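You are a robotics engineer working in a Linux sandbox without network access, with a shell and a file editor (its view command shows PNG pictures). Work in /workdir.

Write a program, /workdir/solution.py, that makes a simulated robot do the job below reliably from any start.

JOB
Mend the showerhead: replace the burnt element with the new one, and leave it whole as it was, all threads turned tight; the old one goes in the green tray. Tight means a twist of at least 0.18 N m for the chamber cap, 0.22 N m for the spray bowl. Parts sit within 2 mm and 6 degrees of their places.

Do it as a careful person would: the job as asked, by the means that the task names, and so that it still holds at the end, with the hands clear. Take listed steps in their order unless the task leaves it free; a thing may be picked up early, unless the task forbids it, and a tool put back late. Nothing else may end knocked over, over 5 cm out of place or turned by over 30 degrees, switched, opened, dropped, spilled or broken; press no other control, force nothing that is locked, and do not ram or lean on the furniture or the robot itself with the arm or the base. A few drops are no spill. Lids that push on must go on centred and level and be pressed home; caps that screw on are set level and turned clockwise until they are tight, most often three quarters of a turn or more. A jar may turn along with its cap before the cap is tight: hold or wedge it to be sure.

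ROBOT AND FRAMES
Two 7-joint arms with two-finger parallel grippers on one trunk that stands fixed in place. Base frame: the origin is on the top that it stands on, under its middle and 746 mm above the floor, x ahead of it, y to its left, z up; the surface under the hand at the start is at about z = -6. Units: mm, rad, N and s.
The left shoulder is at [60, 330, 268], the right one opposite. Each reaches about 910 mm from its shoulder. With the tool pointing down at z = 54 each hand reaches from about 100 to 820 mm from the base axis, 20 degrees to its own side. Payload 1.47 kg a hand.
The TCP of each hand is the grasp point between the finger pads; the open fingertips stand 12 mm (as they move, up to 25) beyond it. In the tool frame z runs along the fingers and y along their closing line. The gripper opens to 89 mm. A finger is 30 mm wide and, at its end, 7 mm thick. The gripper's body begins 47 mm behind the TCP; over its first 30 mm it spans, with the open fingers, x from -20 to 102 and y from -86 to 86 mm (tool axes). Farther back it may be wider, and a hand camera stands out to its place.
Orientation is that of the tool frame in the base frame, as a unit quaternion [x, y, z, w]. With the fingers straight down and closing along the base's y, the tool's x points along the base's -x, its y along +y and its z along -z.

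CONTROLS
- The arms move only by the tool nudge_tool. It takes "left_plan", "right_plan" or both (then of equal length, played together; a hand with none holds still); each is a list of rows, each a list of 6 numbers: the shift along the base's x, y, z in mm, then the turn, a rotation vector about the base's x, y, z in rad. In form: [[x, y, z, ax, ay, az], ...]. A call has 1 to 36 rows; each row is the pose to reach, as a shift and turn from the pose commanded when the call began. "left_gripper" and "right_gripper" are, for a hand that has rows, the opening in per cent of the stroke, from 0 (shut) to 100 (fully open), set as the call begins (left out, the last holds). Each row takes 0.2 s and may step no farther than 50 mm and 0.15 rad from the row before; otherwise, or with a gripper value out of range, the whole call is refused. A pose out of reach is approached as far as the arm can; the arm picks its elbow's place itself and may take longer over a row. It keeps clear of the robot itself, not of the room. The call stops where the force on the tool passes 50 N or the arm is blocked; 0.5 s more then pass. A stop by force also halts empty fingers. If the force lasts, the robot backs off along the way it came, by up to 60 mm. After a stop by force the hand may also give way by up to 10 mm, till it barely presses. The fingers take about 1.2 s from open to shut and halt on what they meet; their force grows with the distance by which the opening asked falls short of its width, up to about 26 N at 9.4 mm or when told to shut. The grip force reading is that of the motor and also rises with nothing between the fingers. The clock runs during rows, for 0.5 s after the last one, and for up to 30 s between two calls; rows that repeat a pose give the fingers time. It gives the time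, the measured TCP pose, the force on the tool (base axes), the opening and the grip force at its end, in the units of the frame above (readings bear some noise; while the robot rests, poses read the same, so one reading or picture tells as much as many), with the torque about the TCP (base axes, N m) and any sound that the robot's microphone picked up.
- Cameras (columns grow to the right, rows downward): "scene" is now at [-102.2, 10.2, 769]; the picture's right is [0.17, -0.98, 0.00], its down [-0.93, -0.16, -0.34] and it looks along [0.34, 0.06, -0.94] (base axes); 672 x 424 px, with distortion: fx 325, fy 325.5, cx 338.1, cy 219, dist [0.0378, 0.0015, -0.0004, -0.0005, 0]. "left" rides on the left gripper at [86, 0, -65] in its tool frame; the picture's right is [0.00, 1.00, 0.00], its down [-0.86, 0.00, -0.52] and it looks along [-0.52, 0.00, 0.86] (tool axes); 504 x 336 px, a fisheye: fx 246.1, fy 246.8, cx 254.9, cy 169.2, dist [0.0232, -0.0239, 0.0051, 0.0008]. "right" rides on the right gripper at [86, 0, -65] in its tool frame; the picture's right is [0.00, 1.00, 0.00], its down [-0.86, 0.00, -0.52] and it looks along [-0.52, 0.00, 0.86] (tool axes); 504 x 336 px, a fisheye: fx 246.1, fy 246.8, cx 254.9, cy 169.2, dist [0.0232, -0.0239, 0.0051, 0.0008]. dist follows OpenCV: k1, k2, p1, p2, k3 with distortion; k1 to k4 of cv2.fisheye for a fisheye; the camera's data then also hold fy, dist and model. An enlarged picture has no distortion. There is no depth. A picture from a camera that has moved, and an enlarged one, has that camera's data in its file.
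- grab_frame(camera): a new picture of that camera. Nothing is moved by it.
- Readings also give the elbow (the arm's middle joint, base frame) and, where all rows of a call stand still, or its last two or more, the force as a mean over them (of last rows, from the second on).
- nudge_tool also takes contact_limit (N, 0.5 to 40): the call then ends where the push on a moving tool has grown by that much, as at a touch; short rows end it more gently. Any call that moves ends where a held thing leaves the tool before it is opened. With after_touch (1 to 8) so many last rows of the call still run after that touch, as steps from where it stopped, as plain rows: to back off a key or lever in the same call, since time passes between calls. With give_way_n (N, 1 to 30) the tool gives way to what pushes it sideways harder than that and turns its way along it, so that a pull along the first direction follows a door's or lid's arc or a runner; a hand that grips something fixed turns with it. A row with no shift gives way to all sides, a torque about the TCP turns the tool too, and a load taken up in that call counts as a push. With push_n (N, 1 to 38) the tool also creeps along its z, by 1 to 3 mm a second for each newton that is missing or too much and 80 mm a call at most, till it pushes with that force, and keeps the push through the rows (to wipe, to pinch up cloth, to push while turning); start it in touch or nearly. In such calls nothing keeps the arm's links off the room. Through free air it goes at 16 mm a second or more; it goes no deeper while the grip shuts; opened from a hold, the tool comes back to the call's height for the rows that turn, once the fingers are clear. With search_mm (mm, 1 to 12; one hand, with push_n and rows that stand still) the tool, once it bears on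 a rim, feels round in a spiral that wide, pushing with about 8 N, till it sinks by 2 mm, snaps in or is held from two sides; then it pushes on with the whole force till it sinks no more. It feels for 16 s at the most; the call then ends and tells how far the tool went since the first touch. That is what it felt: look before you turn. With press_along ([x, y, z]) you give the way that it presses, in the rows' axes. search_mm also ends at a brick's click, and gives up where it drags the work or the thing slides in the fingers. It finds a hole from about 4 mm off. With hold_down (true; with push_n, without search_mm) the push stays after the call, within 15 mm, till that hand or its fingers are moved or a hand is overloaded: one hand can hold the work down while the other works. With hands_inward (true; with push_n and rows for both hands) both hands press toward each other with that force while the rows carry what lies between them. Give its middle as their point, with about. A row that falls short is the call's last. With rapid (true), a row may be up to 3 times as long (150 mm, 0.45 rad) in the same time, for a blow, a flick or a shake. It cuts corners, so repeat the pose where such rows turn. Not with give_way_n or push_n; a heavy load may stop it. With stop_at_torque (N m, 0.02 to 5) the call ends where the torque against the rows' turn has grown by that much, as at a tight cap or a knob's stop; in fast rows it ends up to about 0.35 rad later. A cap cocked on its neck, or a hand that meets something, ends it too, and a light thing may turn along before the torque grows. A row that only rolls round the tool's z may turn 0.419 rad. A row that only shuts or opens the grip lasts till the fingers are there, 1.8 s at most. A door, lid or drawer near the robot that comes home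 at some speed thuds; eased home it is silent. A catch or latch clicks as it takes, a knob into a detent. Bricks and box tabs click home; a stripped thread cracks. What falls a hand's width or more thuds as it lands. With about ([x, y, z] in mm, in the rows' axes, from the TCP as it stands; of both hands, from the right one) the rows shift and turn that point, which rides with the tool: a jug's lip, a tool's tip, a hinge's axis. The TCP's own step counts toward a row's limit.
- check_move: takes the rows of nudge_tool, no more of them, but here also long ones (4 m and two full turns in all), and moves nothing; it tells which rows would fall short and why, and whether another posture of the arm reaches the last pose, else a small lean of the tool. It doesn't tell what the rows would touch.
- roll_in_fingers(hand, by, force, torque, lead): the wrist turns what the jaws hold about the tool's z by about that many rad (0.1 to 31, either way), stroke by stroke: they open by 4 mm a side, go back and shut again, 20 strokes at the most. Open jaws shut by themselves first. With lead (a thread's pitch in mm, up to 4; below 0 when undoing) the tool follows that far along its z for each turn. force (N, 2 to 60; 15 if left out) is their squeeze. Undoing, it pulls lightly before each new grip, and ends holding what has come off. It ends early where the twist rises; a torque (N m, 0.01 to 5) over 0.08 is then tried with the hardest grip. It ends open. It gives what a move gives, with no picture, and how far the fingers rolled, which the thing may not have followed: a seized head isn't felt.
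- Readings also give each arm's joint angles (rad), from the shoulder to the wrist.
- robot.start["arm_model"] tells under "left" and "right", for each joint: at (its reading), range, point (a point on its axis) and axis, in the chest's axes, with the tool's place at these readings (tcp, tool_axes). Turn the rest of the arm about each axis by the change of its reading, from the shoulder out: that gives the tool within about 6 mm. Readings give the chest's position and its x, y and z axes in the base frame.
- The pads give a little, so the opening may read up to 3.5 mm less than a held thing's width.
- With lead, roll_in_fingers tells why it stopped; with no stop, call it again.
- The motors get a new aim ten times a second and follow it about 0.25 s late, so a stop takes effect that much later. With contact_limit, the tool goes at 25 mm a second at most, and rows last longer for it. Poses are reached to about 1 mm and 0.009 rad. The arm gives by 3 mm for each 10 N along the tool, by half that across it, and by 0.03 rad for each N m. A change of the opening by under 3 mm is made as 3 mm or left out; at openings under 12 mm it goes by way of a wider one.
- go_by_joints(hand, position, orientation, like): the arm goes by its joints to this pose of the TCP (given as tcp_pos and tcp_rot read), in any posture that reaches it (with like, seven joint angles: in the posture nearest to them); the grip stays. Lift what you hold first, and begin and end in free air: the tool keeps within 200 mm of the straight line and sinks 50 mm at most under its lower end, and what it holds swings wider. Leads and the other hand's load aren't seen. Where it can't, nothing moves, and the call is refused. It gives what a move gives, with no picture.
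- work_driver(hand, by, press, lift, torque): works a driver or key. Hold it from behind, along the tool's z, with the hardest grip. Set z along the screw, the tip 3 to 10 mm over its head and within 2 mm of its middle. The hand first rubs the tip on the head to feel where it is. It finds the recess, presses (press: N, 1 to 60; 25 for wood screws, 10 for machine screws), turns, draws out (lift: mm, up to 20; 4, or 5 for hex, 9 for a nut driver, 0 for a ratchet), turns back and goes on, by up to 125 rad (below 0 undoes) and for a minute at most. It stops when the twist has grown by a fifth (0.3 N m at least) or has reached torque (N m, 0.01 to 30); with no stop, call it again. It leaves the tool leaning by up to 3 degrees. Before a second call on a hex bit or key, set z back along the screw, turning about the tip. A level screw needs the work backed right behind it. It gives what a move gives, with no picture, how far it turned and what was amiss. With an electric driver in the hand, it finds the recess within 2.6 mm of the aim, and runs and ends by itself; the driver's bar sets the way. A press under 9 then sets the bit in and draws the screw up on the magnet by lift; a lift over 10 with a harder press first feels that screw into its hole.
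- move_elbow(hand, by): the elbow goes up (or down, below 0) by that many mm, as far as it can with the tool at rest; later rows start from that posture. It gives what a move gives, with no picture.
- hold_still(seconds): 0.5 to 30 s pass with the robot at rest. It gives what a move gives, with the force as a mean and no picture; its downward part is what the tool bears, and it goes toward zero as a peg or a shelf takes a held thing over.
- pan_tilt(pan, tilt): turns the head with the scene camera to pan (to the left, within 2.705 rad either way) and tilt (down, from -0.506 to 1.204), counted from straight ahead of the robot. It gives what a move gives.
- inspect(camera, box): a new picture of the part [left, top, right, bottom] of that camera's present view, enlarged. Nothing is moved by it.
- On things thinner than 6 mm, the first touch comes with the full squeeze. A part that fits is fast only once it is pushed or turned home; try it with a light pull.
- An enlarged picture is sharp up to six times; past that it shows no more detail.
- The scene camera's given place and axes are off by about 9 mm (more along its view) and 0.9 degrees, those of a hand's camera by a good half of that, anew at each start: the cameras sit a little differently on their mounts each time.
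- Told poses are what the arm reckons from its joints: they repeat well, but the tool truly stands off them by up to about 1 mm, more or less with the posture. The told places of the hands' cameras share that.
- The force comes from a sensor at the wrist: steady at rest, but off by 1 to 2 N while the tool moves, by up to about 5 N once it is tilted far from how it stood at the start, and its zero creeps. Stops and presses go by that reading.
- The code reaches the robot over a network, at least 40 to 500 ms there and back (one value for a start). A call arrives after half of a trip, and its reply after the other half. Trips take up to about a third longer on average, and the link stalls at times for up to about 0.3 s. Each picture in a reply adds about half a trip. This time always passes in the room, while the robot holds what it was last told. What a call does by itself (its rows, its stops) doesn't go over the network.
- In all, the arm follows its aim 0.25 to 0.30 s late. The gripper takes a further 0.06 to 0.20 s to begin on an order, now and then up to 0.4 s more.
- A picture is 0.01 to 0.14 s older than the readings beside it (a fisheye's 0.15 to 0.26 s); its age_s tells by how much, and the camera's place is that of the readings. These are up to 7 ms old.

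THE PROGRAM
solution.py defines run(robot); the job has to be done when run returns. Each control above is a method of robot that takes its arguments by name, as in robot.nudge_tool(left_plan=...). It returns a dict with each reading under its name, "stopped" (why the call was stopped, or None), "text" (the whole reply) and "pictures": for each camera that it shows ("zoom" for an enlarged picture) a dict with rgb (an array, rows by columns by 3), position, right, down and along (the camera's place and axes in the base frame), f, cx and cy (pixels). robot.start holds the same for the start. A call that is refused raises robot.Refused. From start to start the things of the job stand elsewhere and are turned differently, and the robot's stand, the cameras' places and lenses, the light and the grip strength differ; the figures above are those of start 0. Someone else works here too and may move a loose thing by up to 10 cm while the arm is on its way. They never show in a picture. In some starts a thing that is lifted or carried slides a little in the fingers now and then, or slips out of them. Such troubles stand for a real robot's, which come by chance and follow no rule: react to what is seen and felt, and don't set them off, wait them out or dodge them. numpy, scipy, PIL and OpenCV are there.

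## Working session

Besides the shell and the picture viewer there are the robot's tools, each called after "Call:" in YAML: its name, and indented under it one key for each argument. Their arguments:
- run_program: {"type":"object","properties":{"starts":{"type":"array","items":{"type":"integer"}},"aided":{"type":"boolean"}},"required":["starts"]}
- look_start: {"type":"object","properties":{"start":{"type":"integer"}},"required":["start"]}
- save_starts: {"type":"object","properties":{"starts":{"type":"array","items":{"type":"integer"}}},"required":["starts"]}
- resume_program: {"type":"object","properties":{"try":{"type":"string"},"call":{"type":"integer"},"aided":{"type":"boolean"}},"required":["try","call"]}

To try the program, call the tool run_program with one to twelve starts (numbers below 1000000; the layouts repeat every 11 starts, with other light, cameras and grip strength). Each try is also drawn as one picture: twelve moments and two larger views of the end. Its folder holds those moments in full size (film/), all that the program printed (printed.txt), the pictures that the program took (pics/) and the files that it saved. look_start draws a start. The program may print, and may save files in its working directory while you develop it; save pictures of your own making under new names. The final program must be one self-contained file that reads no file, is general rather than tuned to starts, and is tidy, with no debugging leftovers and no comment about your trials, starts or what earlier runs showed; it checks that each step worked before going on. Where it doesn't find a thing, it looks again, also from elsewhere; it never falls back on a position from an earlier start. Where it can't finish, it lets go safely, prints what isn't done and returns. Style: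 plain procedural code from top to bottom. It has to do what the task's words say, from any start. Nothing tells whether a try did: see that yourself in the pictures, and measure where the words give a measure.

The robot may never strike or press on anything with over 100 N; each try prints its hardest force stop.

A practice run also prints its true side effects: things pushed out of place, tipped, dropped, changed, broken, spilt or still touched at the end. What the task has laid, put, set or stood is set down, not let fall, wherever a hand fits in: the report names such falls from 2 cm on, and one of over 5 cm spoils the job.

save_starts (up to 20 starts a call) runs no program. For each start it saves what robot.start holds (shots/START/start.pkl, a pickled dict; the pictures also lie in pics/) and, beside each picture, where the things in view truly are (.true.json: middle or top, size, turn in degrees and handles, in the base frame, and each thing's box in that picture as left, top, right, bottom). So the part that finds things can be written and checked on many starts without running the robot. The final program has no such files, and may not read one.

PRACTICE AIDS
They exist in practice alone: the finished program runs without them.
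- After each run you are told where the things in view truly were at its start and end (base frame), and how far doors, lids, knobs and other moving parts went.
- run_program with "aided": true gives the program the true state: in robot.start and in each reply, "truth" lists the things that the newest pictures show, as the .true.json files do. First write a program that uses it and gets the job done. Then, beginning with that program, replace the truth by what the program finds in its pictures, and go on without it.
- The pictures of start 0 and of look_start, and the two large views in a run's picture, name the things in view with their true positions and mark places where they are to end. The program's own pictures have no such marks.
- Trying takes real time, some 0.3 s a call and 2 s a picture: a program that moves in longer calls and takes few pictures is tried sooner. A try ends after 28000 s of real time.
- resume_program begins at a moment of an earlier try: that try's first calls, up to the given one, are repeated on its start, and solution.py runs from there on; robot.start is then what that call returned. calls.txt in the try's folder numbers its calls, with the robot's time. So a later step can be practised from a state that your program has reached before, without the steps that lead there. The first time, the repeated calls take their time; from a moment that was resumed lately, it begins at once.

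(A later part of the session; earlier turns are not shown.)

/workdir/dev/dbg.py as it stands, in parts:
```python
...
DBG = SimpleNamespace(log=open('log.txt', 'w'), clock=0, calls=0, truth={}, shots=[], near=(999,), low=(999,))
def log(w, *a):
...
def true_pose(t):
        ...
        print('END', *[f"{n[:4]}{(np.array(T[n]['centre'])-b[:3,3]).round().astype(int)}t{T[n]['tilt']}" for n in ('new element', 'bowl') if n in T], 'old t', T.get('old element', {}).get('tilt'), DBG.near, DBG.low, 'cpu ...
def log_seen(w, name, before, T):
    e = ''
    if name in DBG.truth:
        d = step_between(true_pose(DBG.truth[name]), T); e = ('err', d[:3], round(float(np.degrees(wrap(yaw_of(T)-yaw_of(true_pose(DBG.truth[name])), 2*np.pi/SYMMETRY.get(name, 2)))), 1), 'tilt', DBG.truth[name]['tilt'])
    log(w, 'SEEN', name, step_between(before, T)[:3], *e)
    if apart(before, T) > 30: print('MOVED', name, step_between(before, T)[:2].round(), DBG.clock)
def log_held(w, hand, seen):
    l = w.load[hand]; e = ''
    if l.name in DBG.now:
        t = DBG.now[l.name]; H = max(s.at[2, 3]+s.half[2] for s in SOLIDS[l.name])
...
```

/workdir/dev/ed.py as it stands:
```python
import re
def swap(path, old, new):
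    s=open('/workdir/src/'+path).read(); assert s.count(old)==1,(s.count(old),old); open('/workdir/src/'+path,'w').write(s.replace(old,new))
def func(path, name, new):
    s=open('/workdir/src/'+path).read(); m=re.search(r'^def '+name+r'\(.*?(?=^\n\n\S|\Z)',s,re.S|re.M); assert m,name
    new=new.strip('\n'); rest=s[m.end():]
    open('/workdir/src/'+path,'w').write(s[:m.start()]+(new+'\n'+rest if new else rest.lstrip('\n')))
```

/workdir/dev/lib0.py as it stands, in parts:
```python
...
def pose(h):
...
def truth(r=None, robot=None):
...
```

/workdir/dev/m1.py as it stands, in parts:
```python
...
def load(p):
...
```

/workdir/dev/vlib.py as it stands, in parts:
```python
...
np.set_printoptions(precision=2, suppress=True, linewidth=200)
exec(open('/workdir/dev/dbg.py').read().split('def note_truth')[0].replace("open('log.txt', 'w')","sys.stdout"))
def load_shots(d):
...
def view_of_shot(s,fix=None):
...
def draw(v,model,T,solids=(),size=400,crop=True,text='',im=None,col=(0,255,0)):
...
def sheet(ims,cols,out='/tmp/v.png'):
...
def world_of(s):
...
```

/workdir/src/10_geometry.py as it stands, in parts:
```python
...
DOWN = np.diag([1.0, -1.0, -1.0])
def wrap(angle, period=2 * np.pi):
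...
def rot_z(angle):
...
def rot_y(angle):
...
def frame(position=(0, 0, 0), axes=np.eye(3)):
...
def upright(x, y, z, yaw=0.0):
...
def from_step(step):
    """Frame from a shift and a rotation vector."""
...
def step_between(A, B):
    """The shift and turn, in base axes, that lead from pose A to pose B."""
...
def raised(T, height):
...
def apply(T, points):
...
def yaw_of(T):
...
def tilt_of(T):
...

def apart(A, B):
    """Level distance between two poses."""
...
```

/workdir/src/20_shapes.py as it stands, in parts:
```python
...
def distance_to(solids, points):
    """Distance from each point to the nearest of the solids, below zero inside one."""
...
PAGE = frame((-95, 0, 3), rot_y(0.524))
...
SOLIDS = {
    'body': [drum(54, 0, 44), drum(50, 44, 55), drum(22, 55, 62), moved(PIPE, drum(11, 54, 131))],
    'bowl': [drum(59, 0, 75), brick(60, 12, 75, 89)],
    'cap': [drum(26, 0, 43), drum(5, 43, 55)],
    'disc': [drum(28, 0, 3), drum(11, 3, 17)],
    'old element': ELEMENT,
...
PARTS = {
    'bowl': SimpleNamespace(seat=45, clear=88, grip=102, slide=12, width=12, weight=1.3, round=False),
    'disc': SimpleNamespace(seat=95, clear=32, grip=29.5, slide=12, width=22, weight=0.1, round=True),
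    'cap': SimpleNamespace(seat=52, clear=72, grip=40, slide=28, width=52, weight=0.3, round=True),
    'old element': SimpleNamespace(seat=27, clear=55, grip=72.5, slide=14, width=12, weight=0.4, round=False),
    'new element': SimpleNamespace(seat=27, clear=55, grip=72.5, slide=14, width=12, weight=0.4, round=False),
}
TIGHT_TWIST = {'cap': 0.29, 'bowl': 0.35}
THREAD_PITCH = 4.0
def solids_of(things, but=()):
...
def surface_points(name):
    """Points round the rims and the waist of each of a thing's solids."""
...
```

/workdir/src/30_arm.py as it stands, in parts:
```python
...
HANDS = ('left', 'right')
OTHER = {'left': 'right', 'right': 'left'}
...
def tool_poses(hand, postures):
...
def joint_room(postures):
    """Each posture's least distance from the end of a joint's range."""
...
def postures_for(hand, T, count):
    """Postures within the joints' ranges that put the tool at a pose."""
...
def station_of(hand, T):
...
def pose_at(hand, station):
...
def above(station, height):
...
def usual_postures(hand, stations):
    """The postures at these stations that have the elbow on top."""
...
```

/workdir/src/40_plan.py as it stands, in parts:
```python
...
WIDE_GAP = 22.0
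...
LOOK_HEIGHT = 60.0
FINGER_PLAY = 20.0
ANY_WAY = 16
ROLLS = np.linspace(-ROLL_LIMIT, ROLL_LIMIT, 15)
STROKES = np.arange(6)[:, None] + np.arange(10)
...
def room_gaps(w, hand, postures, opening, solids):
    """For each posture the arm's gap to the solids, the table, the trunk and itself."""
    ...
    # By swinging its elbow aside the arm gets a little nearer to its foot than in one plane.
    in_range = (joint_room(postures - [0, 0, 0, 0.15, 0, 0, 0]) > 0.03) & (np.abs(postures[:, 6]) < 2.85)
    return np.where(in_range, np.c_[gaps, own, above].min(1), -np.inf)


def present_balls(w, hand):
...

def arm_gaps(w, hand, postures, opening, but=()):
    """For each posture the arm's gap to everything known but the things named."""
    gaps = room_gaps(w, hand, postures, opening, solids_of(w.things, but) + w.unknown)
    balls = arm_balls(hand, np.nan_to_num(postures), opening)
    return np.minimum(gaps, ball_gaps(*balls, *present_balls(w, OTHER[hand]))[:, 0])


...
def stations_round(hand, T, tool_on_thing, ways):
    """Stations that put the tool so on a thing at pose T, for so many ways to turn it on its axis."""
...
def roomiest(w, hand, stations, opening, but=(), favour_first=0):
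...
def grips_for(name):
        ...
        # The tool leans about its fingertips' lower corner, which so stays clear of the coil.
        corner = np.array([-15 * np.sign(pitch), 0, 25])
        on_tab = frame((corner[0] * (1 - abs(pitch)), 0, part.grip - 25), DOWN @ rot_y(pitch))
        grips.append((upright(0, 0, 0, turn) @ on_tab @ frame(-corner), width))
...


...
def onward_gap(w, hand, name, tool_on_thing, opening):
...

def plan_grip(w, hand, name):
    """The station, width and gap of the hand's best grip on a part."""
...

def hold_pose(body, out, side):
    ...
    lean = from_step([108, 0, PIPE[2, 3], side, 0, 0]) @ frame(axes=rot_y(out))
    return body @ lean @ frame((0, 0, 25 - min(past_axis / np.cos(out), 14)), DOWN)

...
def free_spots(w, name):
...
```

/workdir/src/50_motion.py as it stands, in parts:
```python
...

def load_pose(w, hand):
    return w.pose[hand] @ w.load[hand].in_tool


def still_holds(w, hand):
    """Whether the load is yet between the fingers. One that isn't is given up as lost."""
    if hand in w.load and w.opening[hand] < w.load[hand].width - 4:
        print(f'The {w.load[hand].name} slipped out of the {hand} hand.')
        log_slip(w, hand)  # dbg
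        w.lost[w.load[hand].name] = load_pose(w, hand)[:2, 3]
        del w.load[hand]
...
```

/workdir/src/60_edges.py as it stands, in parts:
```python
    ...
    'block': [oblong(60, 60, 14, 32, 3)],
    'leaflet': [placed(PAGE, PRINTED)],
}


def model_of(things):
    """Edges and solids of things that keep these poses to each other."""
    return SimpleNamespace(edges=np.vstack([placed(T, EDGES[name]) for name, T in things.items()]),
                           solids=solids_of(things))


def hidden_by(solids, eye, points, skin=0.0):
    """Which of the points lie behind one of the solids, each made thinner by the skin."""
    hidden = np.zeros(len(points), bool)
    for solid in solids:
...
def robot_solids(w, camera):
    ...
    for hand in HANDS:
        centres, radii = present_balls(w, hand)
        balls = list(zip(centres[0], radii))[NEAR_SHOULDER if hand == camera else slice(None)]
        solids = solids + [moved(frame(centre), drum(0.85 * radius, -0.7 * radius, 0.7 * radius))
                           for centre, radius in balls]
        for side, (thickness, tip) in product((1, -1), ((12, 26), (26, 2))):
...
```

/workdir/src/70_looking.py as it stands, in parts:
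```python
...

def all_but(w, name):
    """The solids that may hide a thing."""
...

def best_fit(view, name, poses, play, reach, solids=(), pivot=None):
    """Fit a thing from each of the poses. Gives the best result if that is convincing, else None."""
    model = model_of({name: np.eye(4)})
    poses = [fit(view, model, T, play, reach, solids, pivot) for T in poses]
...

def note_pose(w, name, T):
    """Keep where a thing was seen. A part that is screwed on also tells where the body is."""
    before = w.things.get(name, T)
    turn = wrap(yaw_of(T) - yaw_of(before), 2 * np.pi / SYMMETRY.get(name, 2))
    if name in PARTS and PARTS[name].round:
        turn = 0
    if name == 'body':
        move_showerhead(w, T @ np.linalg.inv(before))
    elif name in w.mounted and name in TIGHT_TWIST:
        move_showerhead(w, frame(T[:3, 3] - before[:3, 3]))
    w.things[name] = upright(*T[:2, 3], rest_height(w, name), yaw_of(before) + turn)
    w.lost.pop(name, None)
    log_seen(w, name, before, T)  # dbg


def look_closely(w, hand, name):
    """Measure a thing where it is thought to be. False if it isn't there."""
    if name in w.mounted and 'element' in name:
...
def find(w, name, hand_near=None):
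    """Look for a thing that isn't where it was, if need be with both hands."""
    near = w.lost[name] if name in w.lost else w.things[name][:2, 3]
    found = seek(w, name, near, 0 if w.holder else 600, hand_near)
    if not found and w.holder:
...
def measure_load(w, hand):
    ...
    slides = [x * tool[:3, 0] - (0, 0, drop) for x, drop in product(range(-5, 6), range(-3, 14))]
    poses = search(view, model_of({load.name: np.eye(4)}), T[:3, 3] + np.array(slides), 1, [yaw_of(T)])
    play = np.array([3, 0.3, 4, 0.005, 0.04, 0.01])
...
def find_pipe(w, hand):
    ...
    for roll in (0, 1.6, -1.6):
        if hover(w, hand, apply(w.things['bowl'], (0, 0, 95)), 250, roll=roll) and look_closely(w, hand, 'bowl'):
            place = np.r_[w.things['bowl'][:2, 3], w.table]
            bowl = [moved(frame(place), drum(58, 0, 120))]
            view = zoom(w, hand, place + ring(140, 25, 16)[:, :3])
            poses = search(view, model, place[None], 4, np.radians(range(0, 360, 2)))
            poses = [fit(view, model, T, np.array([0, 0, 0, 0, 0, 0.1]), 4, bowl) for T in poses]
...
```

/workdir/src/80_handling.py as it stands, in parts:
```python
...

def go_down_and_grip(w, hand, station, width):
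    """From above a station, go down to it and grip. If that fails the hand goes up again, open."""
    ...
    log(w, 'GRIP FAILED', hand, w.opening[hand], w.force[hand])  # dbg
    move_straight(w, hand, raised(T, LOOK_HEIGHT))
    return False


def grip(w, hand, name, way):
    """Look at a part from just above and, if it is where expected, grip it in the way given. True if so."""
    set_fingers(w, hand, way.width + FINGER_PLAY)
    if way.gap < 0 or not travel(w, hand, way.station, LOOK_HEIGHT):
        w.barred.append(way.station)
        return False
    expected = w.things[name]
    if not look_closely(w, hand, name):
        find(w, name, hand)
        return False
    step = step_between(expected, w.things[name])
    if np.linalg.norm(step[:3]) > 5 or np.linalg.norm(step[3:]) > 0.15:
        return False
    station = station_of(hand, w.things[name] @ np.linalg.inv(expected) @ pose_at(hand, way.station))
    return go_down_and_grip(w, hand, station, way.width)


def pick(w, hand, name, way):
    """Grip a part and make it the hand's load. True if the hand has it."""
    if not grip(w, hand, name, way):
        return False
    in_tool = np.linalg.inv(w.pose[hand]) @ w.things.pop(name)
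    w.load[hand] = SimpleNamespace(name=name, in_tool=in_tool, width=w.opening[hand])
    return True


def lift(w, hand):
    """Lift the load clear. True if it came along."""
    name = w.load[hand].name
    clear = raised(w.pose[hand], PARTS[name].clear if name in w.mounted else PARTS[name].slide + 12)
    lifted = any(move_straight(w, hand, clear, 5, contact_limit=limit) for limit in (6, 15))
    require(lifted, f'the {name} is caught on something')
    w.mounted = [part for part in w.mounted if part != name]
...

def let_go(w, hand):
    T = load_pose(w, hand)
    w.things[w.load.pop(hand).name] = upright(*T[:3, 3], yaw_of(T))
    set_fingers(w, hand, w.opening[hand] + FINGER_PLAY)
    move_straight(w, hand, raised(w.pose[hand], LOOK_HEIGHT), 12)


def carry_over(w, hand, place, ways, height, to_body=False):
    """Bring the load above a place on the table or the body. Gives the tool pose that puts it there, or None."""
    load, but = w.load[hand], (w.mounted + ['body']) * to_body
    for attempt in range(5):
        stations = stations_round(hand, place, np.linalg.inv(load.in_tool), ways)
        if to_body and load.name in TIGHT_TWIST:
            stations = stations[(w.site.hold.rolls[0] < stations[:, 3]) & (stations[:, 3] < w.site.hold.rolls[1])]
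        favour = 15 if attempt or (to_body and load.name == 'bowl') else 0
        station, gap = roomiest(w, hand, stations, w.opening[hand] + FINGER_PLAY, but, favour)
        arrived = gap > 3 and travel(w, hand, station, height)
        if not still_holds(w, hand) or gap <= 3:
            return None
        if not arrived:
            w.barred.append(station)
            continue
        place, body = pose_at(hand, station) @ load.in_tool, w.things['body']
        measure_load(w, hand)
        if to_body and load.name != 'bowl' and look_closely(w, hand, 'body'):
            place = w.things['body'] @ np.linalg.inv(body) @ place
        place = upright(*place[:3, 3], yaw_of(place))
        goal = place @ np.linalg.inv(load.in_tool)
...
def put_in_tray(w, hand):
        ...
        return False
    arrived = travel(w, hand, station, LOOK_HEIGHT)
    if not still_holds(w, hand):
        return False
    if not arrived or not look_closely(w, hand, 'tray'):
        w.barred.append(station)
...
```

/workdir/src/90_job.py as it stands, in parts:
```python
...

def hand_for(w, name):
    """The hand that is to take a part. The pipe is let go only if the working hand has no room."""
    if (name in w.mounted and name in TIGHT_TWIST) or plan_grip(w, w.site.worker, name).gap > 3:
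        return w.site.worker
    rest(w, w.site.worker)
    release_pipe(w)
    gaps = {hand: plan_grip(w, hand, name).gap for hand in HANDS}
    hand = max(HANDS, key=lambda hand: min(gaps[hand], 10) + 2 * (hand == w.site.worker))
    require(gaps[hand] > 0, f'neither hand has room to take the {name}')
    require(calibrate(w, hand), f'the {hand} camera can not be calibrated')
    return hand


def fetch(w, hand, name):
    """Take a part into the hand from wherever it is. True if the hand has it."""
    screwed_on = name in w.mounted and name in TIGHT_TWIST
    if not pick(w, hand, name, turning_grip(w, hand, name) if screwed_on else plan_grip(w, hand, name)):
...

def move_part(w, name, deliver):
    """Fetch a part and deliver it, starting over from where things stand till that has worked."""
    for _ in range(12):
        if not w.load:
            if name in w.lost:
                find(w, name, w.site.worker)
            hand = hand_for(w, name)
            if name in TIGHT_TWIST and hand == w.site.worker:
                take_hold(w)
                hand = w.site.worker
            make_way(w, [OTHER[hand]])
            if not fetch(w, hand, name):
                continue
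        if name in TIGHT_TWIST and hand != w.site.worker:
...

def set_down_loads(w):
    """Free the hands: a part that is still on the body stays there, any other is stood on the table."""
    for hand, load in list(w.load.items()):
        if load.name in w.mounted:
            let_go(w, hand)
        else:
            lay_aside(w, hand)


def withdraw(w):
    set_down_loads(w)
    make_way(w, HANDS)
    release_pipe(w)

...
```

View /tmp/v.png

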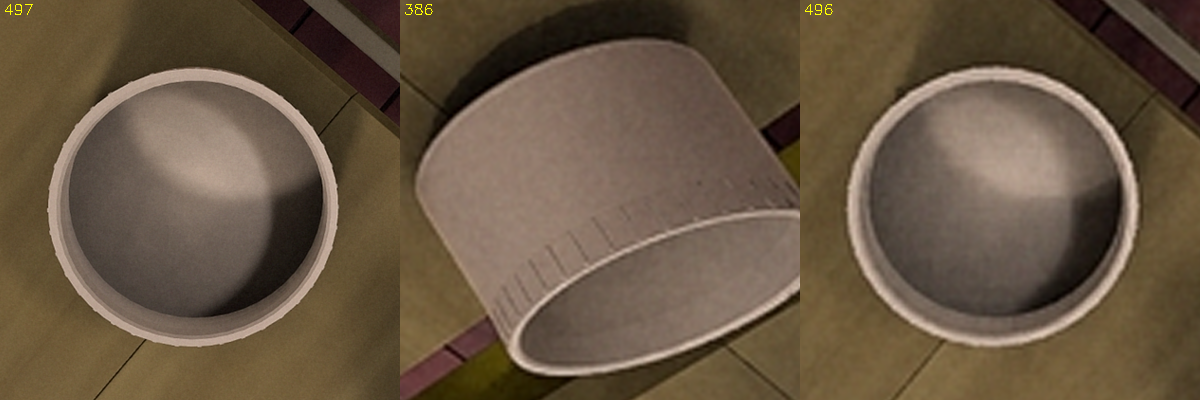

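```bash
cd /workdir && cp -r src dev/src_032 && cat > /tmp/e.py <<'E'
exec(open('/workdir/dev/ed.py').read())
# geometry
swap('10_geometry.py', '''def apart(A, B):''', '''def lies(T):
    return tilt_of(T) > 1


def apart(A, B):''')
swap('20_shapes.py', '''TIGHT_TWIST = {''', '''
# For a part that has fallen over: the tilts in which it comes to rest, and where it can then be
# gripped: how far from its axis, how high on it, and the width there.
FALLEN = {
    'bowl': SimpleNamespace(tilts=[2.85], offset=56, height=5, width=8),
    'disc': SimpleNamespace(tilts=[2.4, np.pi], offset=0, height=0, width=56),
    'cap': SimpleNamespace(tilts=[1.57, 2.62], offset=0, height=3, width=52),
    'old element': SimpleNamespace(tilts=[1.66], offset=0, height=28.5, width=27),
    'new element': SimpleNamespace(tilts=[1.66], offset=0, height=28.5, width=27),
}
TIGHT_TWIST = {''')
# edges
func('60_edges.py', 'model_of', '''
def model_of(name, T=np.eye(4)):
    """The edges that a thing may show at a pose like this, and its solids."""
    return SimpleNamespace(edges=np.vstack(FALLEN_EDGES[name] if lies(T) else EDGES[name]), solids=SOLIDS[name])
''')
swap('60_edges.py', '''    'leaflet': [placed(PAGE, PRINTED)],
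}
''', '''    'leaflet': [placed(PAGE, PRINTED)],
}
FALLEN_ELEMENT_EDGES = ([ring(16.1, 9, 20), ring(16.1, 11.8, 20), flanks(13.3, 14, 42, 8), oblong(22, 12, 62, 16)]
                        + [line((x, y, 46), (x, y, 61), 5) for x, y in product((11, -11), (6, -6))]
                        + [placed(frame((x, 0, 0)), [flanks(1.8, 1, 8, 2)]) for x in (8, -8)])
FALLEN_EDGES = {
    'bowl': [ring(59, 0, 48), ring(55, 0, 32), ring(58.8, 74.2, 48), flanks(59, 0, 74, 8)],
    'cap': [ring(26.2, 0, 32), ring(22.5, 0, 24), ring(25.7, 43, 32), flanks(26, 0, 42, 8), flanks(4.5, 44, 55, 3)],
    'disc': [ring(28.1, 0, 40), ring(5.5, 0, 12)],
    'old element': FALLEN_ELEMENT_EDGES,
    'new element': FALLEN_ELEMENT_EDGES,
}
''')
func('60_edges.py', 'search', '''
def search(view, model, places, pitch, yaws, lean=np.eye(3)):
    """The poses, among the places and yaws given, at which the model agrees best with the picture."""
    grain = grain_of(view, max(1, 0.3 * pitch * view.f / np.linalg.norm(places.mean(0) - view.pose[:3, 3])))
    tiles = np.unique(places[:, :2] // (20 * pitch), axis=0, return_inverse=True)[1].ravel()
    best = {}
    for tile, yaw in product(range(tiles.max() + 1), yaws):
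        near, axes = places[tiles == tile], rot_z(yaw) @ lean
        points, normals = outline(view, model, frame(near.mean(0), axes))
        if len(points) > 0.3 * len(model.edges):
            scores = agreement(grain, project(view, points + (near - near.mean(0))[:, None]), normals).mean(1)
            key = tile, yaw // 1.1
            if key not in best or scores.max() > best[key][0]:
                best[key] = scores.max(), frame(near[scores.argmax()], axes)
    return [T for _, T in sorted(best.values(), key=lambda pair: -pair[0])]
''')
# looking
swap('70_looking.py', '''def all_but(w, name):''', '''def is_astray(w, name, T):
    """Whether a loose part at this pose does anything else than stand on the table."""
    return name in PARTS and name not in w.mounted and (tilt_of(T) > 0.1 or T[2, 3] > w.table + 5)


def attitudes_of(w, name):
    """The heights and leans in which a thing is looked for. A lost part may lie, or stand on something."""
    if name in w.lost and name in PARTS and name not in w.mounted:
        rolls = np.radians([0, 45, 90, 135]) if 'element' in name else [0]
        leans = [rot_y(tilt) @ rot_z(roll) for tilt, roll in product(FALLEN[name].tilts, rolls)]
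        return ([(w.table + z, np.eye(3)) for z in range(0, PARTS[name].seat + 18, 17)]
                + [(w.table - (surface_points(name) @ lean[2]).min(), lean) for lean in leans])
    if name in w.things and is_astray(w, name, w.things[name]):
        return [(w.things[name][2, 3], w.things[name][:3, :3])]
    return [(rest_height(w, name), np.eye(3))]


def all_but(w, name):''')
func('70_looking.py', 'best_fit', '''
def likeness(view, name, T, solids):
    return match(view, model_of(name, T), T, solids) * has_hue(view, name, T) - 0.05 * lies(T)


def best_fit(view, name, poses, play, reach, solids=(), pivot=None):
    """Fit a thing from each of the poses. Gives the best result if that is convincing, else None."""
    best, best_score = None, LEAST_MATCH[name]
    for T in poses:
        model = model_of(name, T)
        T = fit(view, model, T, play, reach, solids, pivot)
        if name == 'bowl' and not lies(T):
            model.edges = np.vstack([model.edges] + NOZZLES)
            T = fit(view, model, T, play, 3.0, solids, pivot)
        score = match(view, model, T, solids) * has_hue(view, name, T) - 0.05 * lies(T)
        if score > best_score:
            best, best_score = T, score
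    log(None, 'best fit', name, best is not None, best_score)  # dbg
    return best


def guesses(view, name, middle, lean, radius, pitch, doubt):
    """Poses round a place, with this lean and any yaw, at which a thing seems to be; the likeliest first."""
    model = model_of(name, frame(axes=lean))
    edges = placed(frame(axes=lean), [model.edges])
    lever = np.linalg.norm(np.cross(np.cross((0, 0, 1), edges[:, :3]), edges[:, 3:6]), axis=1).max()
    period = 2 * np.pi / (SYMMETRY.get(name, 2) if lean[2, 2] == 1 else 1)
    yaws = np.linspace(0, period, 1 + int(period * lever / pitch / 1.5), endpoint=False)
    steps = np.arange(-radius, radius + pitch, pitch)
    layer = pitch * np.linalg.norm(middle - view.pose[:3, 3]) / np.abs(surface_points(name)[:, 1]).max()
    count = round(1.7 * doubt / layer)
    places = middle + np.array(list(product(steps, steps, 0.8 * layer * np.arange(-count, count + 1))))
    return search(view, model, places, pitch, [0] if name == 'body' else yaws, lean)
''')
func('70_looking.py', 'spot', '''
def spot(w, camera, name, near, radius, tilt=0.0, attitudes=None):
    """Look for a thing within a radius of a place. Gives its pose, or None."""
    attitudes, shape = attitudes or attitudes_of(w, name), surface_points(name)
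    shapes = np.vstack([apply(frame((0, 0, height), lean), shape) for height, lean in attitudes])
    size, span = np.abs(shape[:, 1]).max(), np.linalg.norm(shapes[:, :2], axis=1).max()
    field = radius + (span if name in PARTS else min(1.4 * size, span))
    view = zoom(w, camera, np.vstack([ring(field, z, 16, *near[:2])[:, :3] for z in np.sort(shapes[:, 2])[[0, -1]]]))
    if view is None:
        return None
    doubt, distance = w.cameras[camera].doubt, np.linalg.norm(np.r_[near[:2], attitudes[0][0]] - view.pose[:3, 3])
    pitch = np.clip(max(radius / 25, doubt / 6), max(1.2, size / 50), min(size / 7, 12))
    if any(is_astray(w, name, frame((0, 0, height), lean)) for height, lean in attitudes):
        tilt = 0.15
    play = np.array([10, 10, doubt + 100 * tilt, tilt, tilt, 0.003 if name == 'body' else 0.3])
    reach, others, close = max(2.5, pitch * view.f / distance), all_but(w, name), radius <= CLOSE_BY + doubt
    poses = [T for height, lean in attitudes
             for T in guesses(view, name, np.r_[near[:2], height], lean, radius, pitch, doubt)[:4 if close else 12]]
    if close:
        return best_fit(view, name, poses, play, reach, others)
    poses = [fit(view, model_of(name, T), T, play, reach, others) for T in poses]
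    scores = np.array([likeness(view, name, T, others) for T in poses])
    log(w, 'spot', camera, name, near, radius, np.sort(scores)[::-1][:4])  # dbg
    for _ in range(3):
        if not poses or scores.max() < 0.7 * LEAST_MATCH[name]:
            break
        lead = poses[scores.argmax()]
        T = spot(w, camera, name, lead[:2, 3], CLOSE_BY, tilt, [(lead[2, 3], lead[:3, :3])] if tilt > 0.1 else None)
        if T is not None:
            return T
        scores *= [apart(lead, other) > CLOSE_BY for other in poses]
    return None
''')
swap('70_looking.py', "    return [(rest_height(w, name), np.eye(3))]\n", "    return [(rest_height(w, name), w.things['body'][:3, :3] if name == 'body' else np.eye(3))]\n")
swap('70_looking.py', "    w.things[name] = upright(*T[:2, 3], rest_height(w, name), yaw_of(before) + turn)\n    w.lost.pop", "    w.things[name] = T if is_astray(w, name, T) else upright(*T[:2, 3], rest_height(w, name), yaw_of(before) + turn)\n    w.lost.pop")
swap('70_looking.py', "model_of({load.name: np.eye(4)})", "model_of(load.name)")
swap('70_looking.py', """    near = w.lost[name] if name in w.lost else w.things[name][:2, 3]
""", """    if name not in w.lost:
        w.lost[name] = w.things[name][:2, 3]
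    near = w.lost[name]
""")
# planning: the present posture is never out of bounds
swap('40_plan.py', '''    in_range = (joint_room(postures - [0, 0, 0, 0.15, 0, 0, 0]) > 0.03) & (np.abs(postures[:, 6]) < 2.85)
    return np.where(in_range, np.c_[gaps, own, above].min(1), -np.inf)
''', '''    both = np.vstack([postures, w.posture[hand]])
    *room, present = np.minimum(joint_room(both - [0, 0, 0, 0.15, 0, 0, 0]) - 0.03, 2.85 - np.abs(both[:, 6]))
    return np.where(np.array(room) > min(0, present - 0.05), np.c_[gaps, own, above].min(1), -np.inf)
''')
swap('40_plan.py', '''    gaps = room_gaps(w, hand, postures, opening, solids_of(w.things, but) + w.unknown)
''', '''    centres, radii = present_balls(w, hand)
    unknown = [solid for solid in w.unknown if (distance_to([solid], centres) - radii).min() > 3]
    gaps = room_gaps(w, hand, postures, opening, solids_of(w.things, but) + unknown)
''')
E
python3 /tmp/e.py; cat dev/only_survey.py dev/build.py
```

```text
def mend(w):
    survey(w)
    for n in ('leaflet','bowl','body','tray','new element','block'):
        if n not in w.things: print(n,'MISSING',end='; ')
        elif n in DBG.truth:
            d=step_between(true_pose(DBG.truth[n]),w.things[n]); print(n[:4],d[:3].round(1),round(np.degrees(wrap(d[5],2*np.pi/SYMMETRY.get(n,2))),1),end='; ')
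import sys,glob
src=''.join(open(f).read().rstrip('\n')+'\n\n\n' for f in sorted(glob.glob('/workdir/src/*.py')))
if len(sys.argv)==1: src='\n'.join(l for l in src.split('\n') if not l.endswith('# dbg'))
src+=''.join(open(f).read().rstrip('\n')+'\n\n\n' for f in sys.argv[1:])
open('/workdir/solution.py','w').write(src.rstrip('\n')+'\n')
compile(src,'solution.py','exec'); print(len(src.split('\n')),'lines')
```

```bash
cd /workdir && cat > /tmp/e.py <<'E'
exec(open('/workdir/dev/ed.py').read())
func('70_looking.py', 'attitudes_of', '''
def attitudes_of(w, name):
    """The heights and leans in which a thing is looked for. A lost part may lie, or stand on something."""
    spins = rot_z(np.radians([0, 45, 90, 135] if 'element' in name else [0]))
    if name in w.lost and name in PARTS and name not in w.mounted:
        leans = [rot_y(tilt) @ spin for tilt, spin in product(FALLEN[name].tilts, spins)]
        return ([(w.table + z, np.eye(3)) for z in range(0, PARTS[name].seat + 18, 17)]
                + [(w.table - (surface_points(name) @ lean[2]).min(), lean) for lean in leans])
    T = w.things.get(name)
    if T is not None and is_astray(w, name, T):
        return [(T[2, 3], T[:3, :3] @ spin) for spin in spins[:None if lies(T) else 1]]
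    return [(rest_height(w, name), T[:3, :3] if name == 'body' else np.eye(3))]
''')
func('70_looking.py', 'note_pose', '''
def note_pose(w, name, T):
    """Keep where a thing was seen, turned as little as its symmetry allows from how it was before.
    A part that is screwed on also tells where the body is."""
    before = w.things.get(name, T)
    spin = yaw_of(np.linalg.inv(before) @ T)
    if not lies(T) and not (name in PARTS and PARTS[name].round):
        spin -= wrap(spin, 2 * np.pi / SYMMETRY.get(name, 2))
    T = T @ upright(0, 0, 0, -spin)
    if name == 'body':
        move_showerhead(w, T @ np.linalg.inv(before))
    elif name in w.mounted and name in TIGHT_TWIST:
        move_showerhead(w, frame(T[:3, 3] - before[:3, 3]))
    w.things[name] = T if is_astray(w, name, T) else upright(*T[:2, 3], rest_height(w, name), yaw_of(T))
    w.lost.pop(name, None)
    log_seen(w, name, before, T)  # dbg
''')
func('70_looking.py', 'all_but', '''
def all_but(w, name):
    """The solids that may hide a thing."""
    return solids_of(with_loads(w, HANDS), but=[name, 'tray'] + (w.mounted + ['body']) * (name == 'bowl'))
''')
swap('40_plan.py', '''def arm_gaps(''', '''def load_pose(w, hand):
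    return w.pose[hand] @ w.load[hand].in_tool


def with_loads(w, hands):
    """The poses of the things that stand, and of those in these hands."""
    return {**{w.load[hand].name: load_pose(w, hand) for hand in hands if hand in w.load}, **w.things}


def arm_gaps(''')
func('50_motion.py', 'load_pose', '')
swap('40_plan.py', "solids_of(w.things, but) + unknown)", "solids_of(with_loads(w, [OTHER[hand]]), but) + unknown)")
func('40_plan.py', 'plan_grip', '''
def lying_stations(w, hand, name):
    """Stations that grip a part that has fallen over from straight above, closing across its axis."""
    T, waist, stations = w.things[name], FALLEN[name], []
    turns = np.linspace(0, 2 * np.pi, 2 if tilt_of(T) < 3 else ANY_WAY, endpoint=False)
    for turn, side in product(turns, (1, -1)):
        axes = rot_z(np.arctan2(T[1, 2], T[0, 2]) + turn) @ DOWN
        x, y, z = apply(T, (0, 0, waist.height)) + side * waist.offset * axes[:, 1]
        stations.append(station_of(hand, frame((x, y, max(z - 12, w.table + 3) + FINGER_LENGTH), axes)))
    return np.array(stations)


def plan_grip(w, hand, name, but=()):
    """The station, width and gap of the hand's best grip on a part."""
    T, best = w.things[name], None
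    but = [name, *but] + (w.mounted + ['body']) * (name in w.mounted)
    for rank, (tool_on_thing, width) in enumerate([(None, FALLEN[name].width)] if lies(T) else grips_for(name)):
        if lies(T):
            stations = lying_stations(w, hand, name)
        else:
            stations = stations_round(hand, T, tool_on_thing, ANY_WAY if PARTS[name].round else 2)
        station, gap = roomiest(w, hand, stations, width + FINGER_PLAY, but)
        if 'element' in name and not lies(T) and not w.load and (best is None or min(gap, 16) - rank > best.merit):
            gap = min(gap, onward_gap(w, hand, name, tool_on_thing, width + FINGER_PLAY))
        merit = min(gap, 16) - rank
        if best is None or merit > best.merit:
            best = SimpleNamespace(station=station, width=width, gap=gap, merit=merit)
    if best.gap <= 3 and is_astray(w, name, T) and 'body' not in but:
        # Whether the fingers fit in beside what the part has fallen on is left to their touch.
        return plan_grip(w, hand, name, w.mounted + ['body', 'tray', 'block'])
    return best


def plan_offers(w, hand):
    """Postures that hold the load upright in free air, where the other hand has room to take it; the best first."""
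    load, options = w.load[hand], []
    for x, y, z, yaw in product((170, 240), (-110, 0, 110), (170, 260, 350, 440), np.radians(range(0, 360, 30))):
        postures = postures_for(hand, upright(x, y, z, yaw) @ np.linalg.inv(load.in_tool), 24)
        postures = postures[joint_room(postures) > 0.2]
        if len(postures):
            gaps = arm_gaps(w, hand, postures, load.width + FINGER_PLAY)
            merit = np.minimum(gaps, 45) - 3 * np.abs(postures - w.posture[hand]).sum(1) - 0.05 * z
            if gaps[merit.argmax()] > WIDE_GAP:
                options.append((merit.max(), postures[merit.argmax()]))
    for _, posture in sorted(options, key=lambda option: -option[0]):
        then = SimpleNamespace(**vars(w))
        then.posture = {**w.posture, hand: posture}
        then.things = {**w.things, load.name: tool_poses(hand, posture)[0] @ load.in_tool}
        way = plan_grip(then, OTHER[hand], load.name)
        if way.gap > 3 and not round(way.station[4], 2) and joint_room(usual_postures(OTHER[hand], above(way.station, 130))) > 0:
            yield posture
''')
swap('40_plan.py', "FINGER_PLAY = 20.0\n", "FINGER_PLAY = 20.0\nFINGER_LENGTH = 25.0\n")
swap('40_plan.py', "np.sign(pitch), 0, 25])", "np.sign(pitch), 0, FINGER_LENGTH])")
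swap('40_plan.py', "part.grip - 25)", "part.grip - FINGER_LENGTH)")
swap('40_plan.py', "frame((0, 0, 25 - min", "frame((0, 0, FINGER_LENGTH - min")
func('80_handling.py', 'go_down_and_grip', '''
def go_down_and_grip(w, hand, T, up, width):
    """Come to a pose from the direction up, and grip. If that fails the hand goes back, open."""
    far, near = (frame(height * up) @ T for height in (LOOK_HEIGHT - 15, 8))
    settle(w, hand, far)
    if move_straight(w, hand, near, 5, contact_limit=4):
        settle(w, hand, near)
        if move_straight(w, hand, T, 3, contact_limit=4):
            settle(w, hand, T)
            w.unloaded[hand] = weigh(w, hand)
            if shut_on(w, hand, width):
                return True
            log(w, 'shut to', w.opening[hand])  # dbg
            set_fingers(w, hand, max(width, w.opening[hand]) + FINGER_PLAY)
    log(w, 'GRIP FAILED', hand, w.opening[hand], w.force[hand], step_between(T, w.pose[hand])[:3])  # dbg
    move_straight(w, hand, raised(far, 15))
    return False
''')
func('80_handling.py', 'grip', '''
def grip(w, hand, name, way):
    """Look at a part from just above and, if it is where expected, grip it in the way given. True if so."""
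    set_fingers(w, hand, way.width + FINGER_PLAY)
    if way.gap < 0 or not travel(w, hand, way.station, LOOK_HEIGHT):
        w.barred.append(way.station)
        return False
    expected = w.things[name]
    if not look_closely(w, hand, name):
        w.lost[name] = expected[:2, 3]
        return False
    seen = w.things[name]
    step = step_between(expected, seen)
    if np.linalg.norm(step[:3]) > 5 or np.linalg.norm(step[3:]) > 0.15:
        return False
    T = pose_at(hand, station_of(hand, seen @ np.linalg.inv(expected) @ pose_at(hand, way.station)))
    up = np.array([0, 0, 1]) if lies(seen) else seen[:3, 2]
    if go_down_and_grip(w, hand, T @ from_step([0, 0, 0, np.arcsin(T[:3, 1] @ up), 0, 0]), up, way.width):
        return True
    if is_astray(w, name, seen):
        w.barred.append(way.station)
    return False
''')
func('80_handling.py', 'pick', '''
def pick(w, hand, name, way):
    """Grip a part and make it the hand's load. True if the hand has it."""
    if not grip(w, hand, name, way):
        return False
    origin = w.things.pop(name)
    w.load[hand] = SimpleNamespace(name=name, origin=origin, in_tool=np.linalg.inv(w.pose[hand]) @ origin,
                                   width=w.opening[hand])
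    return True
''')
swap('80_handling.py', '''    name = w.load[hand].name
    clear = raised(w.pose[hand], PARTS[name].clear if name in w.mounted else PARTS[name].slide + 12)
''', '''    name = w.load[hand].name
    on_table = name not in w.mounted and not is_astray(w, name, w.load[hand].origin)
    clear = raised(w.pose[hand], PARTS[name].slide + 12 if on_table else PARTS[name].clear)
''')
func('80_handling.py', 'let_go', '''
def let_go(w, hand):
    w.things = with_loads(w, [hand])
    del w.load[hand]
    set_fingers(w, hand, w.opening[hand] + FINGER_PLAY)
    move_straight(w, hand, raised(w.pose[hand], LOOK_HEIGHT), 12)


def hand_over(w, giver):
    """Turn a load that had fallen over upright in free air, and take it from above with the other hand."""
    taker, name = OTHER[giver], w.load[giver].name
    for posture in islice(plan_offers(w, giver), 0, 12, 2):
        if rest(w, taker) and take_posture(w, giver, posture):
            log(w, 'offered', posture, load_pose(w, giver)[:3, 3])  # dbg
            w.things[name] = load_pose(w, giver)
            if any(name not in w.lost and pick(w, taker, name, plan_grip(w, taker, name)) for _ in range(4)):
                del w.load[giver]
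                set_fingers(w, giver, w.opening[giver] + FINGER_PLAY)
                lift(w, taker)
                rest(w, giver)
                return
            del w.things[name]
            w.lost.pop(name, None)
        if not still_holds(w, giver):
            return
    raise RuntimeError(f'the {name} can not be turned upright')
''')
swap('80_handling.py', '''    arrived = travel(w, hand, station, LOOK_HEIGHT)
    if not still_holds(w, hand):
        return False
''', '''    arrived = travel(w, hand, station, LOOK_HEIGHT)
    if not still_holds(w, hand):
        return tray_is_filled(w, hand)
''')
swap('80_handling.py', '''        move_straight(w, hand, raised(T, LOOK_HEIGHT))
        return False
    let_go''', '''        move_straight(w, hand, raised(T, LOOK_HEIGHT))
        return hand not in w.load and tray_is_filled(w, hand)
    let_go''')
swap('86_holding.py', '''            look_closely(w, hand, 'bowl')
        rest(w, hand)
''', '''            look_closely(w, hand, 'bowl')
        rest(w, hand)
        if 'bowl' in w.lost:
            locate_showerhead(w)
''')
func('90_job.py', 'hand_for', '''
def hand_for(w, name):
    """The hand that is to take a part: if it has room the working one, but the other one for a part that lies."""
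    first = OTHER[w.site.worker] if lies(w.things[name]) else w.site.worker
    make_way(w, [OTHER[first]])
    if (name in w.mounted and name in TIGHT_TWIST) or (first != w.holder and plan_grip(w, first, name).gap > 3):
        return first
    make_way(w, HANDS)
    release_pipe(w)
    gaps = {hand: plan_grip(w, hand, name).gap for hand in HANDS}
    hand = max(HANDS, key=lambda hand: min(gaps[hand], 8) + 5 * (hand == first))
    require(gaps[hand] > 0, f'neither hand has room to take the {name}')
    if not is_astray(w, 'bowl', w.things['bowl']):
        require(calibrate(w, OTHER[w.site.worker]), 'the second hand camera can not be calibrated')
    return hand
''')
func('90_job.py', 'fetch', '''
def fetch(w, name):
    """Try to take a part into a hand, upright, from wherever it is."""
    if name in w.lost:
        find(w, name, w.site.worker)
    hand, lying = hand_for(w, name), lies(w.things[name])
    if name in TIGHT_TWIST and hand == w.site.worker and not is_astray(w, name, w.things[name]):
        take_hold(w)
        hand = w.site.worker
    make_way(w, [OTHER[hand]])
    screwed_on = name in w.mounted and name in TIGHT_TWIST
    if pick(w, hand, name, turning_grip(w, hand, name) if screwed_on else plan_grip(w, hand, name)):
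        if screwed_on:
            unscrew(w, hand)
        if lift(w, hand) and lying:
            hand_over(w, hand)
''')
func('90_job.py', 'move_part', '''
def move_part(w, name, deliver):
    """Fetch a part and deliver it, starting over from where things stand till that has worked."""
    for _ in range(12):
        if not w.load:
            fetch(w, name)
        for hand in list(w.load):
            if deliver is mount and name in TIGHT_TWIST and not w.holder:
                lay_aside(w, hand)
            elif deliver(w, hand):
                return
    raise RuntimeError(f'the {name} could not be brought to its place')
''')
func('90_job.py', 'set_down_loads', '''
def set_down_loads(w):
    """Free the hands: a part on the body stays there, one that lay is laid back, any other is stood on the table."""
    for hand, load in list(w.load.items()):
        if lies(load.origin):
            T = load.origin @ np.linalg.inv(load.in_tool)
            require(travel(w, hand, station_of(hand, T), LOOK_HEIGHT), f'the {load.name} can not be laid back')
            lower_until_touch(w, hand, T, 3)
        if lies(load.origin) or load.name in w.mounted:
            let_go(w, hand)
        else:
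            lay_aside(w, hand)
''')
E
python3 /tmp/e.py && cat > dev/drop.py <<'E'
# practice only: let parts fall on purpose to exercise the recovery
RNG = None; DROPS = {}
def drop_it(w, hand, how):
    name = w.load[hand].name
    if how == 'here':
        st = station_of(hand, w.pose[hand])
    for place in free_spots(w, 'bowl') + free_spots(w, 'cap'):
        if how == 'here': break
        if how == 'body':
            place = w.things['body'] @ upright(*RNG.uniform(-25, 25, 2), 0); pitches = [0]; zs = [PARTS[name].seat + PARTS[name].clear + PARTS[name].grip]
        elif how in ('block', 'tray'):
            place = w.things[how] @ upright(*RNG.uniform(-45, 45, 2), 0); pitches = [0]; zs = [60 + PARTS[name].grip]
        else:
            pitches = {'bowl': (2.7, -2.7, 2.4, -2.4), 'disc': (2.4, -2.4, 2.1, -2.1), 'cap': (1.3, 1.1)}.get(name, (1.0, 0.7, -0.6)); zs = {'bowl': (250,), 'disc': (200, 260)}.get(name, (80, 110))
        sts = np.array([(*place[:2, 3], w.table + z, r, p) for z in zs for p in pitches for r in RNG.permutation(np.linspace(-2.6, 2.6, 14))])
        g = arm_gaps(w, hand, usual_postures(hand, sts), 80)
        if any(travel(w, hand, s) for s in sts[g > 15][:3]): break
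    else:
        print('could not drop', name); return
    if hand not in w.load: return
    T = load_pose(w, hand); set_fingers(w, hand, 85); command(w, 'hold_still', seconds=3)
    w.lost[name] = T[:2, 3]; del w.load[hand]; move_straight(w, hand, raised(w.pose[hand], 60)); command(w, 'grab_frame', camera=hand); t = DBG.now.get(name, {})
    print('DROP', name, how, T[:3, 3].round(), '->', t.get('centre'), t.get('tilt'), DBG.calls); log(w, 'DROP', name, how)
_fetch = fetch
def fetch(w, name):
    global RNG
    if RNG is None:
        RNG = np.random.default_rng(int(abs(w.robot.start['left_tcp_pos'][0]) * 10))
        for n, hows in PLAN.items(): DROPS[n] = str(RNG.choice(hows))
    _fetch(w, name)
    if w.load and DROPS.get(name):
        drop_it(w, list(w.load)[0], DROPS.pop(name))
_hand_over = hand_over
def hand_over(w, giver):
    c = DBG.calls; n = w.load[giver].name; _hand_over(w, giver); print('HANDED', n, list(w.load), c, DBG.calls)
E
echo "PLAN = {'old element': ['tip'], 'new element': ['tip'], 'cap': ['tip', '']}" > dev/plan.py; python3 - <<'E'
s=open('/workdir/dev/dbg.py').read()
a=s.index('def log_seen'); b=s.index('def log_held')
s=s[:a]+'''def log_seen(w, name, before, T):
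    e = ''
    if name in DBG.truth:
        d = step_between(true_pose(DBG.truth[name]), T); e = ('err', d[:3], round(float(np.degrees(wrap(yaw_of(T)-yaw_of(true_pose(DBG.truth[name])), 2*np.pi/SYMMETRY.get(name, 2)))), 1), 'tilt', DBG.truth[name]['tilt'])
        if name in PARTS and (is_astray(w, name, T) or DBG.truth[name]['tilt'] > 3):
            H = max(s.at[2, 3]+s.half[2] for s in SOLIDS[name]); e = ('ASTRAY err', apply(T, (0, 0, H/2))-DBG.truth[name]['centre'], 'tilt', np.degrees(tilt_of(T)), DBG.truth[name]['tilt'])
    log(w, 'SEEN', name, step_between(before, T)[:3], *e)
    if apart(before, T) > 30: print('MOVED', name, step_between(before, T)[:2].round(), DBG.clock)
'''+s[b:]
open('/workdir/dev/dbg.py','w').write(s)
E
python3 dev/build.py dev/dbg.py dev/plan.py dev/drop.py; cat > /tmp/a.py <<'E'
exec(open('/workdir/dev/vlib.py').read())
ims=[]
for d,name,calls in (('030_start33','new element',(64,244,245,251,256,274)),('030_start40','bowl',(386,496,497)),('032_start40','bowl',None)):
    S=load_shots('/workdir/runs/'+d)
    if calls is None: calls=[s['call'] for s in S if s['tag']=='spot bowl' and 'bowl' not in s['mounted']][:3]
    for s in S:
        if s['call'] in calls:
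            w=world_of(s); w.lost={name:0}; v=view_of_shot(s); zoom=lambda *a:v; t=time.time()
            T=spot(w,s['camera'],name,s['near'],max(s['radius'],30)); print(d,s['call'],s['camera'],s['radius'],round(time.time()-t,1),None if T is None else (apply(T,(0,0,s['truth'][name]['size'][2]/2))-s['truth'][name]['centre'],np.degrees(tilt_of(T))))
            if T is not None: ims.append(draw(v,model_of(name,T),T,size=300,text=str(s['call'])))
sheet(ims,4)
E
python3 /tmp/a.py
```

```text
2128 lines
  0    0.0 spot right new element [286.79  77.74] 30 [0.75 0.73 0.63 0.61]
  0    0.0 best fit new element True 0.75
030_start33 64 right 18.0 14.4 (array([ 0.14, -1.18,  0.68]), np.float64(0.04077339250692387))
  0    0.0 spot right new element [287.33  78.16] 30 [0.34 0.31 0.3  0.3 ]
030_start33 244 right 18.0 12.8 None
  0    0.0 spot right new element [287.33  78.16] 120 [0.47 0.47 0.46 0.45]
  0    0.0 best fit new element True 0.52
030_start33 245 right 120 22.1 (array([ 28.6 , -64.32, -19.35]), np.float64(92.23168478439099))
  0    0.0 spot scene new element [287.33  78.16] 210 [0.5  0.46 0.46 0.44]
  0    0.0 best fit new element False 0.5
  0    0.0 best fit new element False 0.5
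  0    0.0 best fit new element False 0.5
030_start33 251 scene 210 62.0 None
  0    0.0 spot right new element [287.33  78.16] 210 [0.55 0.49 0.49 0.46]
  0    0.0 best fit new element True 0.55
030_start33 256 right 210 57.2 (array([-97.79, -35.25,  55.43]), np.float64(5.949193758319595))
  0    0.0 spot left new element [287.33  78.16] 210 [0.6  0.57 0.54 0.5 ]
  0    0.0 best fit new element True 0.6
030_start33 274 left 210 58.1 (array([-102.42,  -33.34,   53.18]), np.float64(15.408013502551775))
  0    0.0 spot right bowl [ 290.64 -127.79] 120 [0.55 0.48 0.42 0.4 ]
  0    0.0 best fit bowl False 0.35
  0    0.0 best fit bowl False 0.35
  0    0.0 best fit bowl False 0.35
030_start40 386 right 120 3.8 None
  0    0.0 spot right bowl [ 290.64 -527.79] 210 [0.71 0.69 0.68 0.66]
  0    0.0 best fit bowl False 0.35
  0    0.0 best fit bowl True 0.57
030_start40 496 right 210 3.0 (array([  4.1 , -13.15,   3.  ]), np.float64(166.97992940450183))
  0    0.0 spot right bowl [ 320.16 -377.18] 30 [0.63 0.61 0.53 0.4 ]
  0    0.0 best fit bowl False 0.35
  0    0.0 best fit bowl True 0.43
030_start40 497 right 18.0 5.8 (array([-2.08,  2.47, -0.26]), np.float64(163.26468501471012))
  0    0.0 spot right bowl [206.23 140.71] 120 [0.8  0.6  0.57 0.54]
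  0    0.0 best fit bowl False 0.35
  0    0.0 best fit bowl False 0.35
  0    0.0 best fit bowl False 0.35
032_start40 157 right 120 3.9 None
  0    0.0 spot right bowl [309.89  35.17] 30 [0.28 0.28 0.27 0.26]
  0    0.0 best fit bowl False 0.35
  0    0.0 best fit bowl False 0.35
032_start40 158 right 18.0 5.6 None
  0    0.0 spot right bowl [315.11 227.23] 30 [0.43 0.4  0.38 0.34]
  0    0.0 best fit bowl False 0.35
  0    0.0 best fit bowl False 0.35
  0    0.0 best fit bowl False 0.35
032_start40 159 right 18.0 6.4 None
```

View /tmp/v.png

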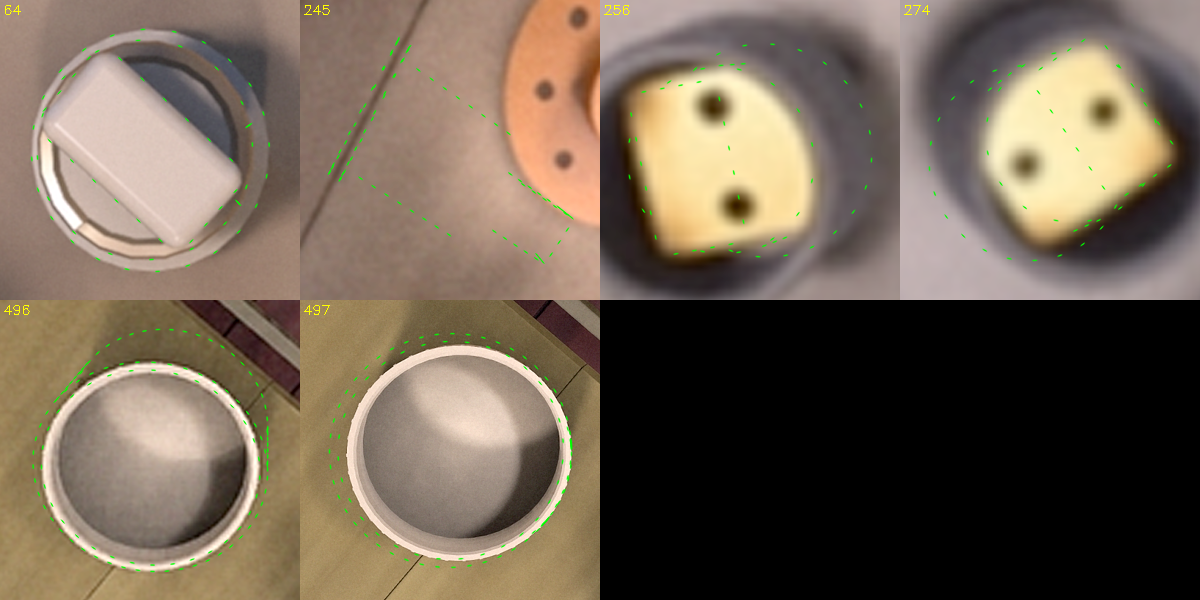

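```bash
cd /workdir && cat > dev/collect.py <<'E'
PLAN = {'bowl': ['tip', 'tip', 'block', 'tray'], 'disc': ['tip', 'tip', 'body', 'block'], 'cap': ['tip', 'tip', 'block'], 'old element': ['tip', 'tip', 'body'], 'new element': ['tip', 'tip', 'tip', 'body']}
_att = attitudes_of
def attitudes_of(w, name):
    return _att(w, name)[:1]
def shot(w, camera, name, near, radius):
    zoom(w, camera, np.vstack([ring(radius + (100 if name == 'bowl' else 45), z, 16, *near[:2])[:, :3] for z in (w.table, w.table + 90)]))
def move_part(w, name, deliver):
    if deliver is mount and name != 'new element': return
    for _ in range(5):
        if name in DROPS or RNG is None: fetch(w, name)
    if w.load: lay_aside(w, list(w.load)[0]); return
    hand = w.site.worker; near = w.lost.pop(name)
    shot(w, hand, name, near, 120); rest(w, hand); command(w, 'grab_frame', camera='scene'); shot(w, 'scene', name, near, 210)
    c = np.array(DBG.truth[name]['centre'], float); print('  lies', c, DBG.truth[name]['tilt'])
    if c[2] < -50: return
    w.things[name] = upright(*c[:2], w.table)
    if hover(w, hand, np.r_[near, w.table + 140], 330): shot(w, hand, name, near, 210)
    for roll, d in ((0, 240), (1.5, 200), (-1.2, 170)):
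        if hover(w, hand, np.r_[c[:2], w.table + 95 if name == 'bowl' else max(c[2] + 30, w.table + 66)], d, roll=roll): shot(w, hand, name, c[:2] + RNG.uniform(-8, 8, 2), 25)
def shift_showerhead(w, goal, _s=shift_showerhead):
    if 'bowl' in w.mounted: _s(w, goal)
E
python3 dev/build.py dev/dbg.py dev/drop.py dev/collect.py
```

```text
2148 lines
```

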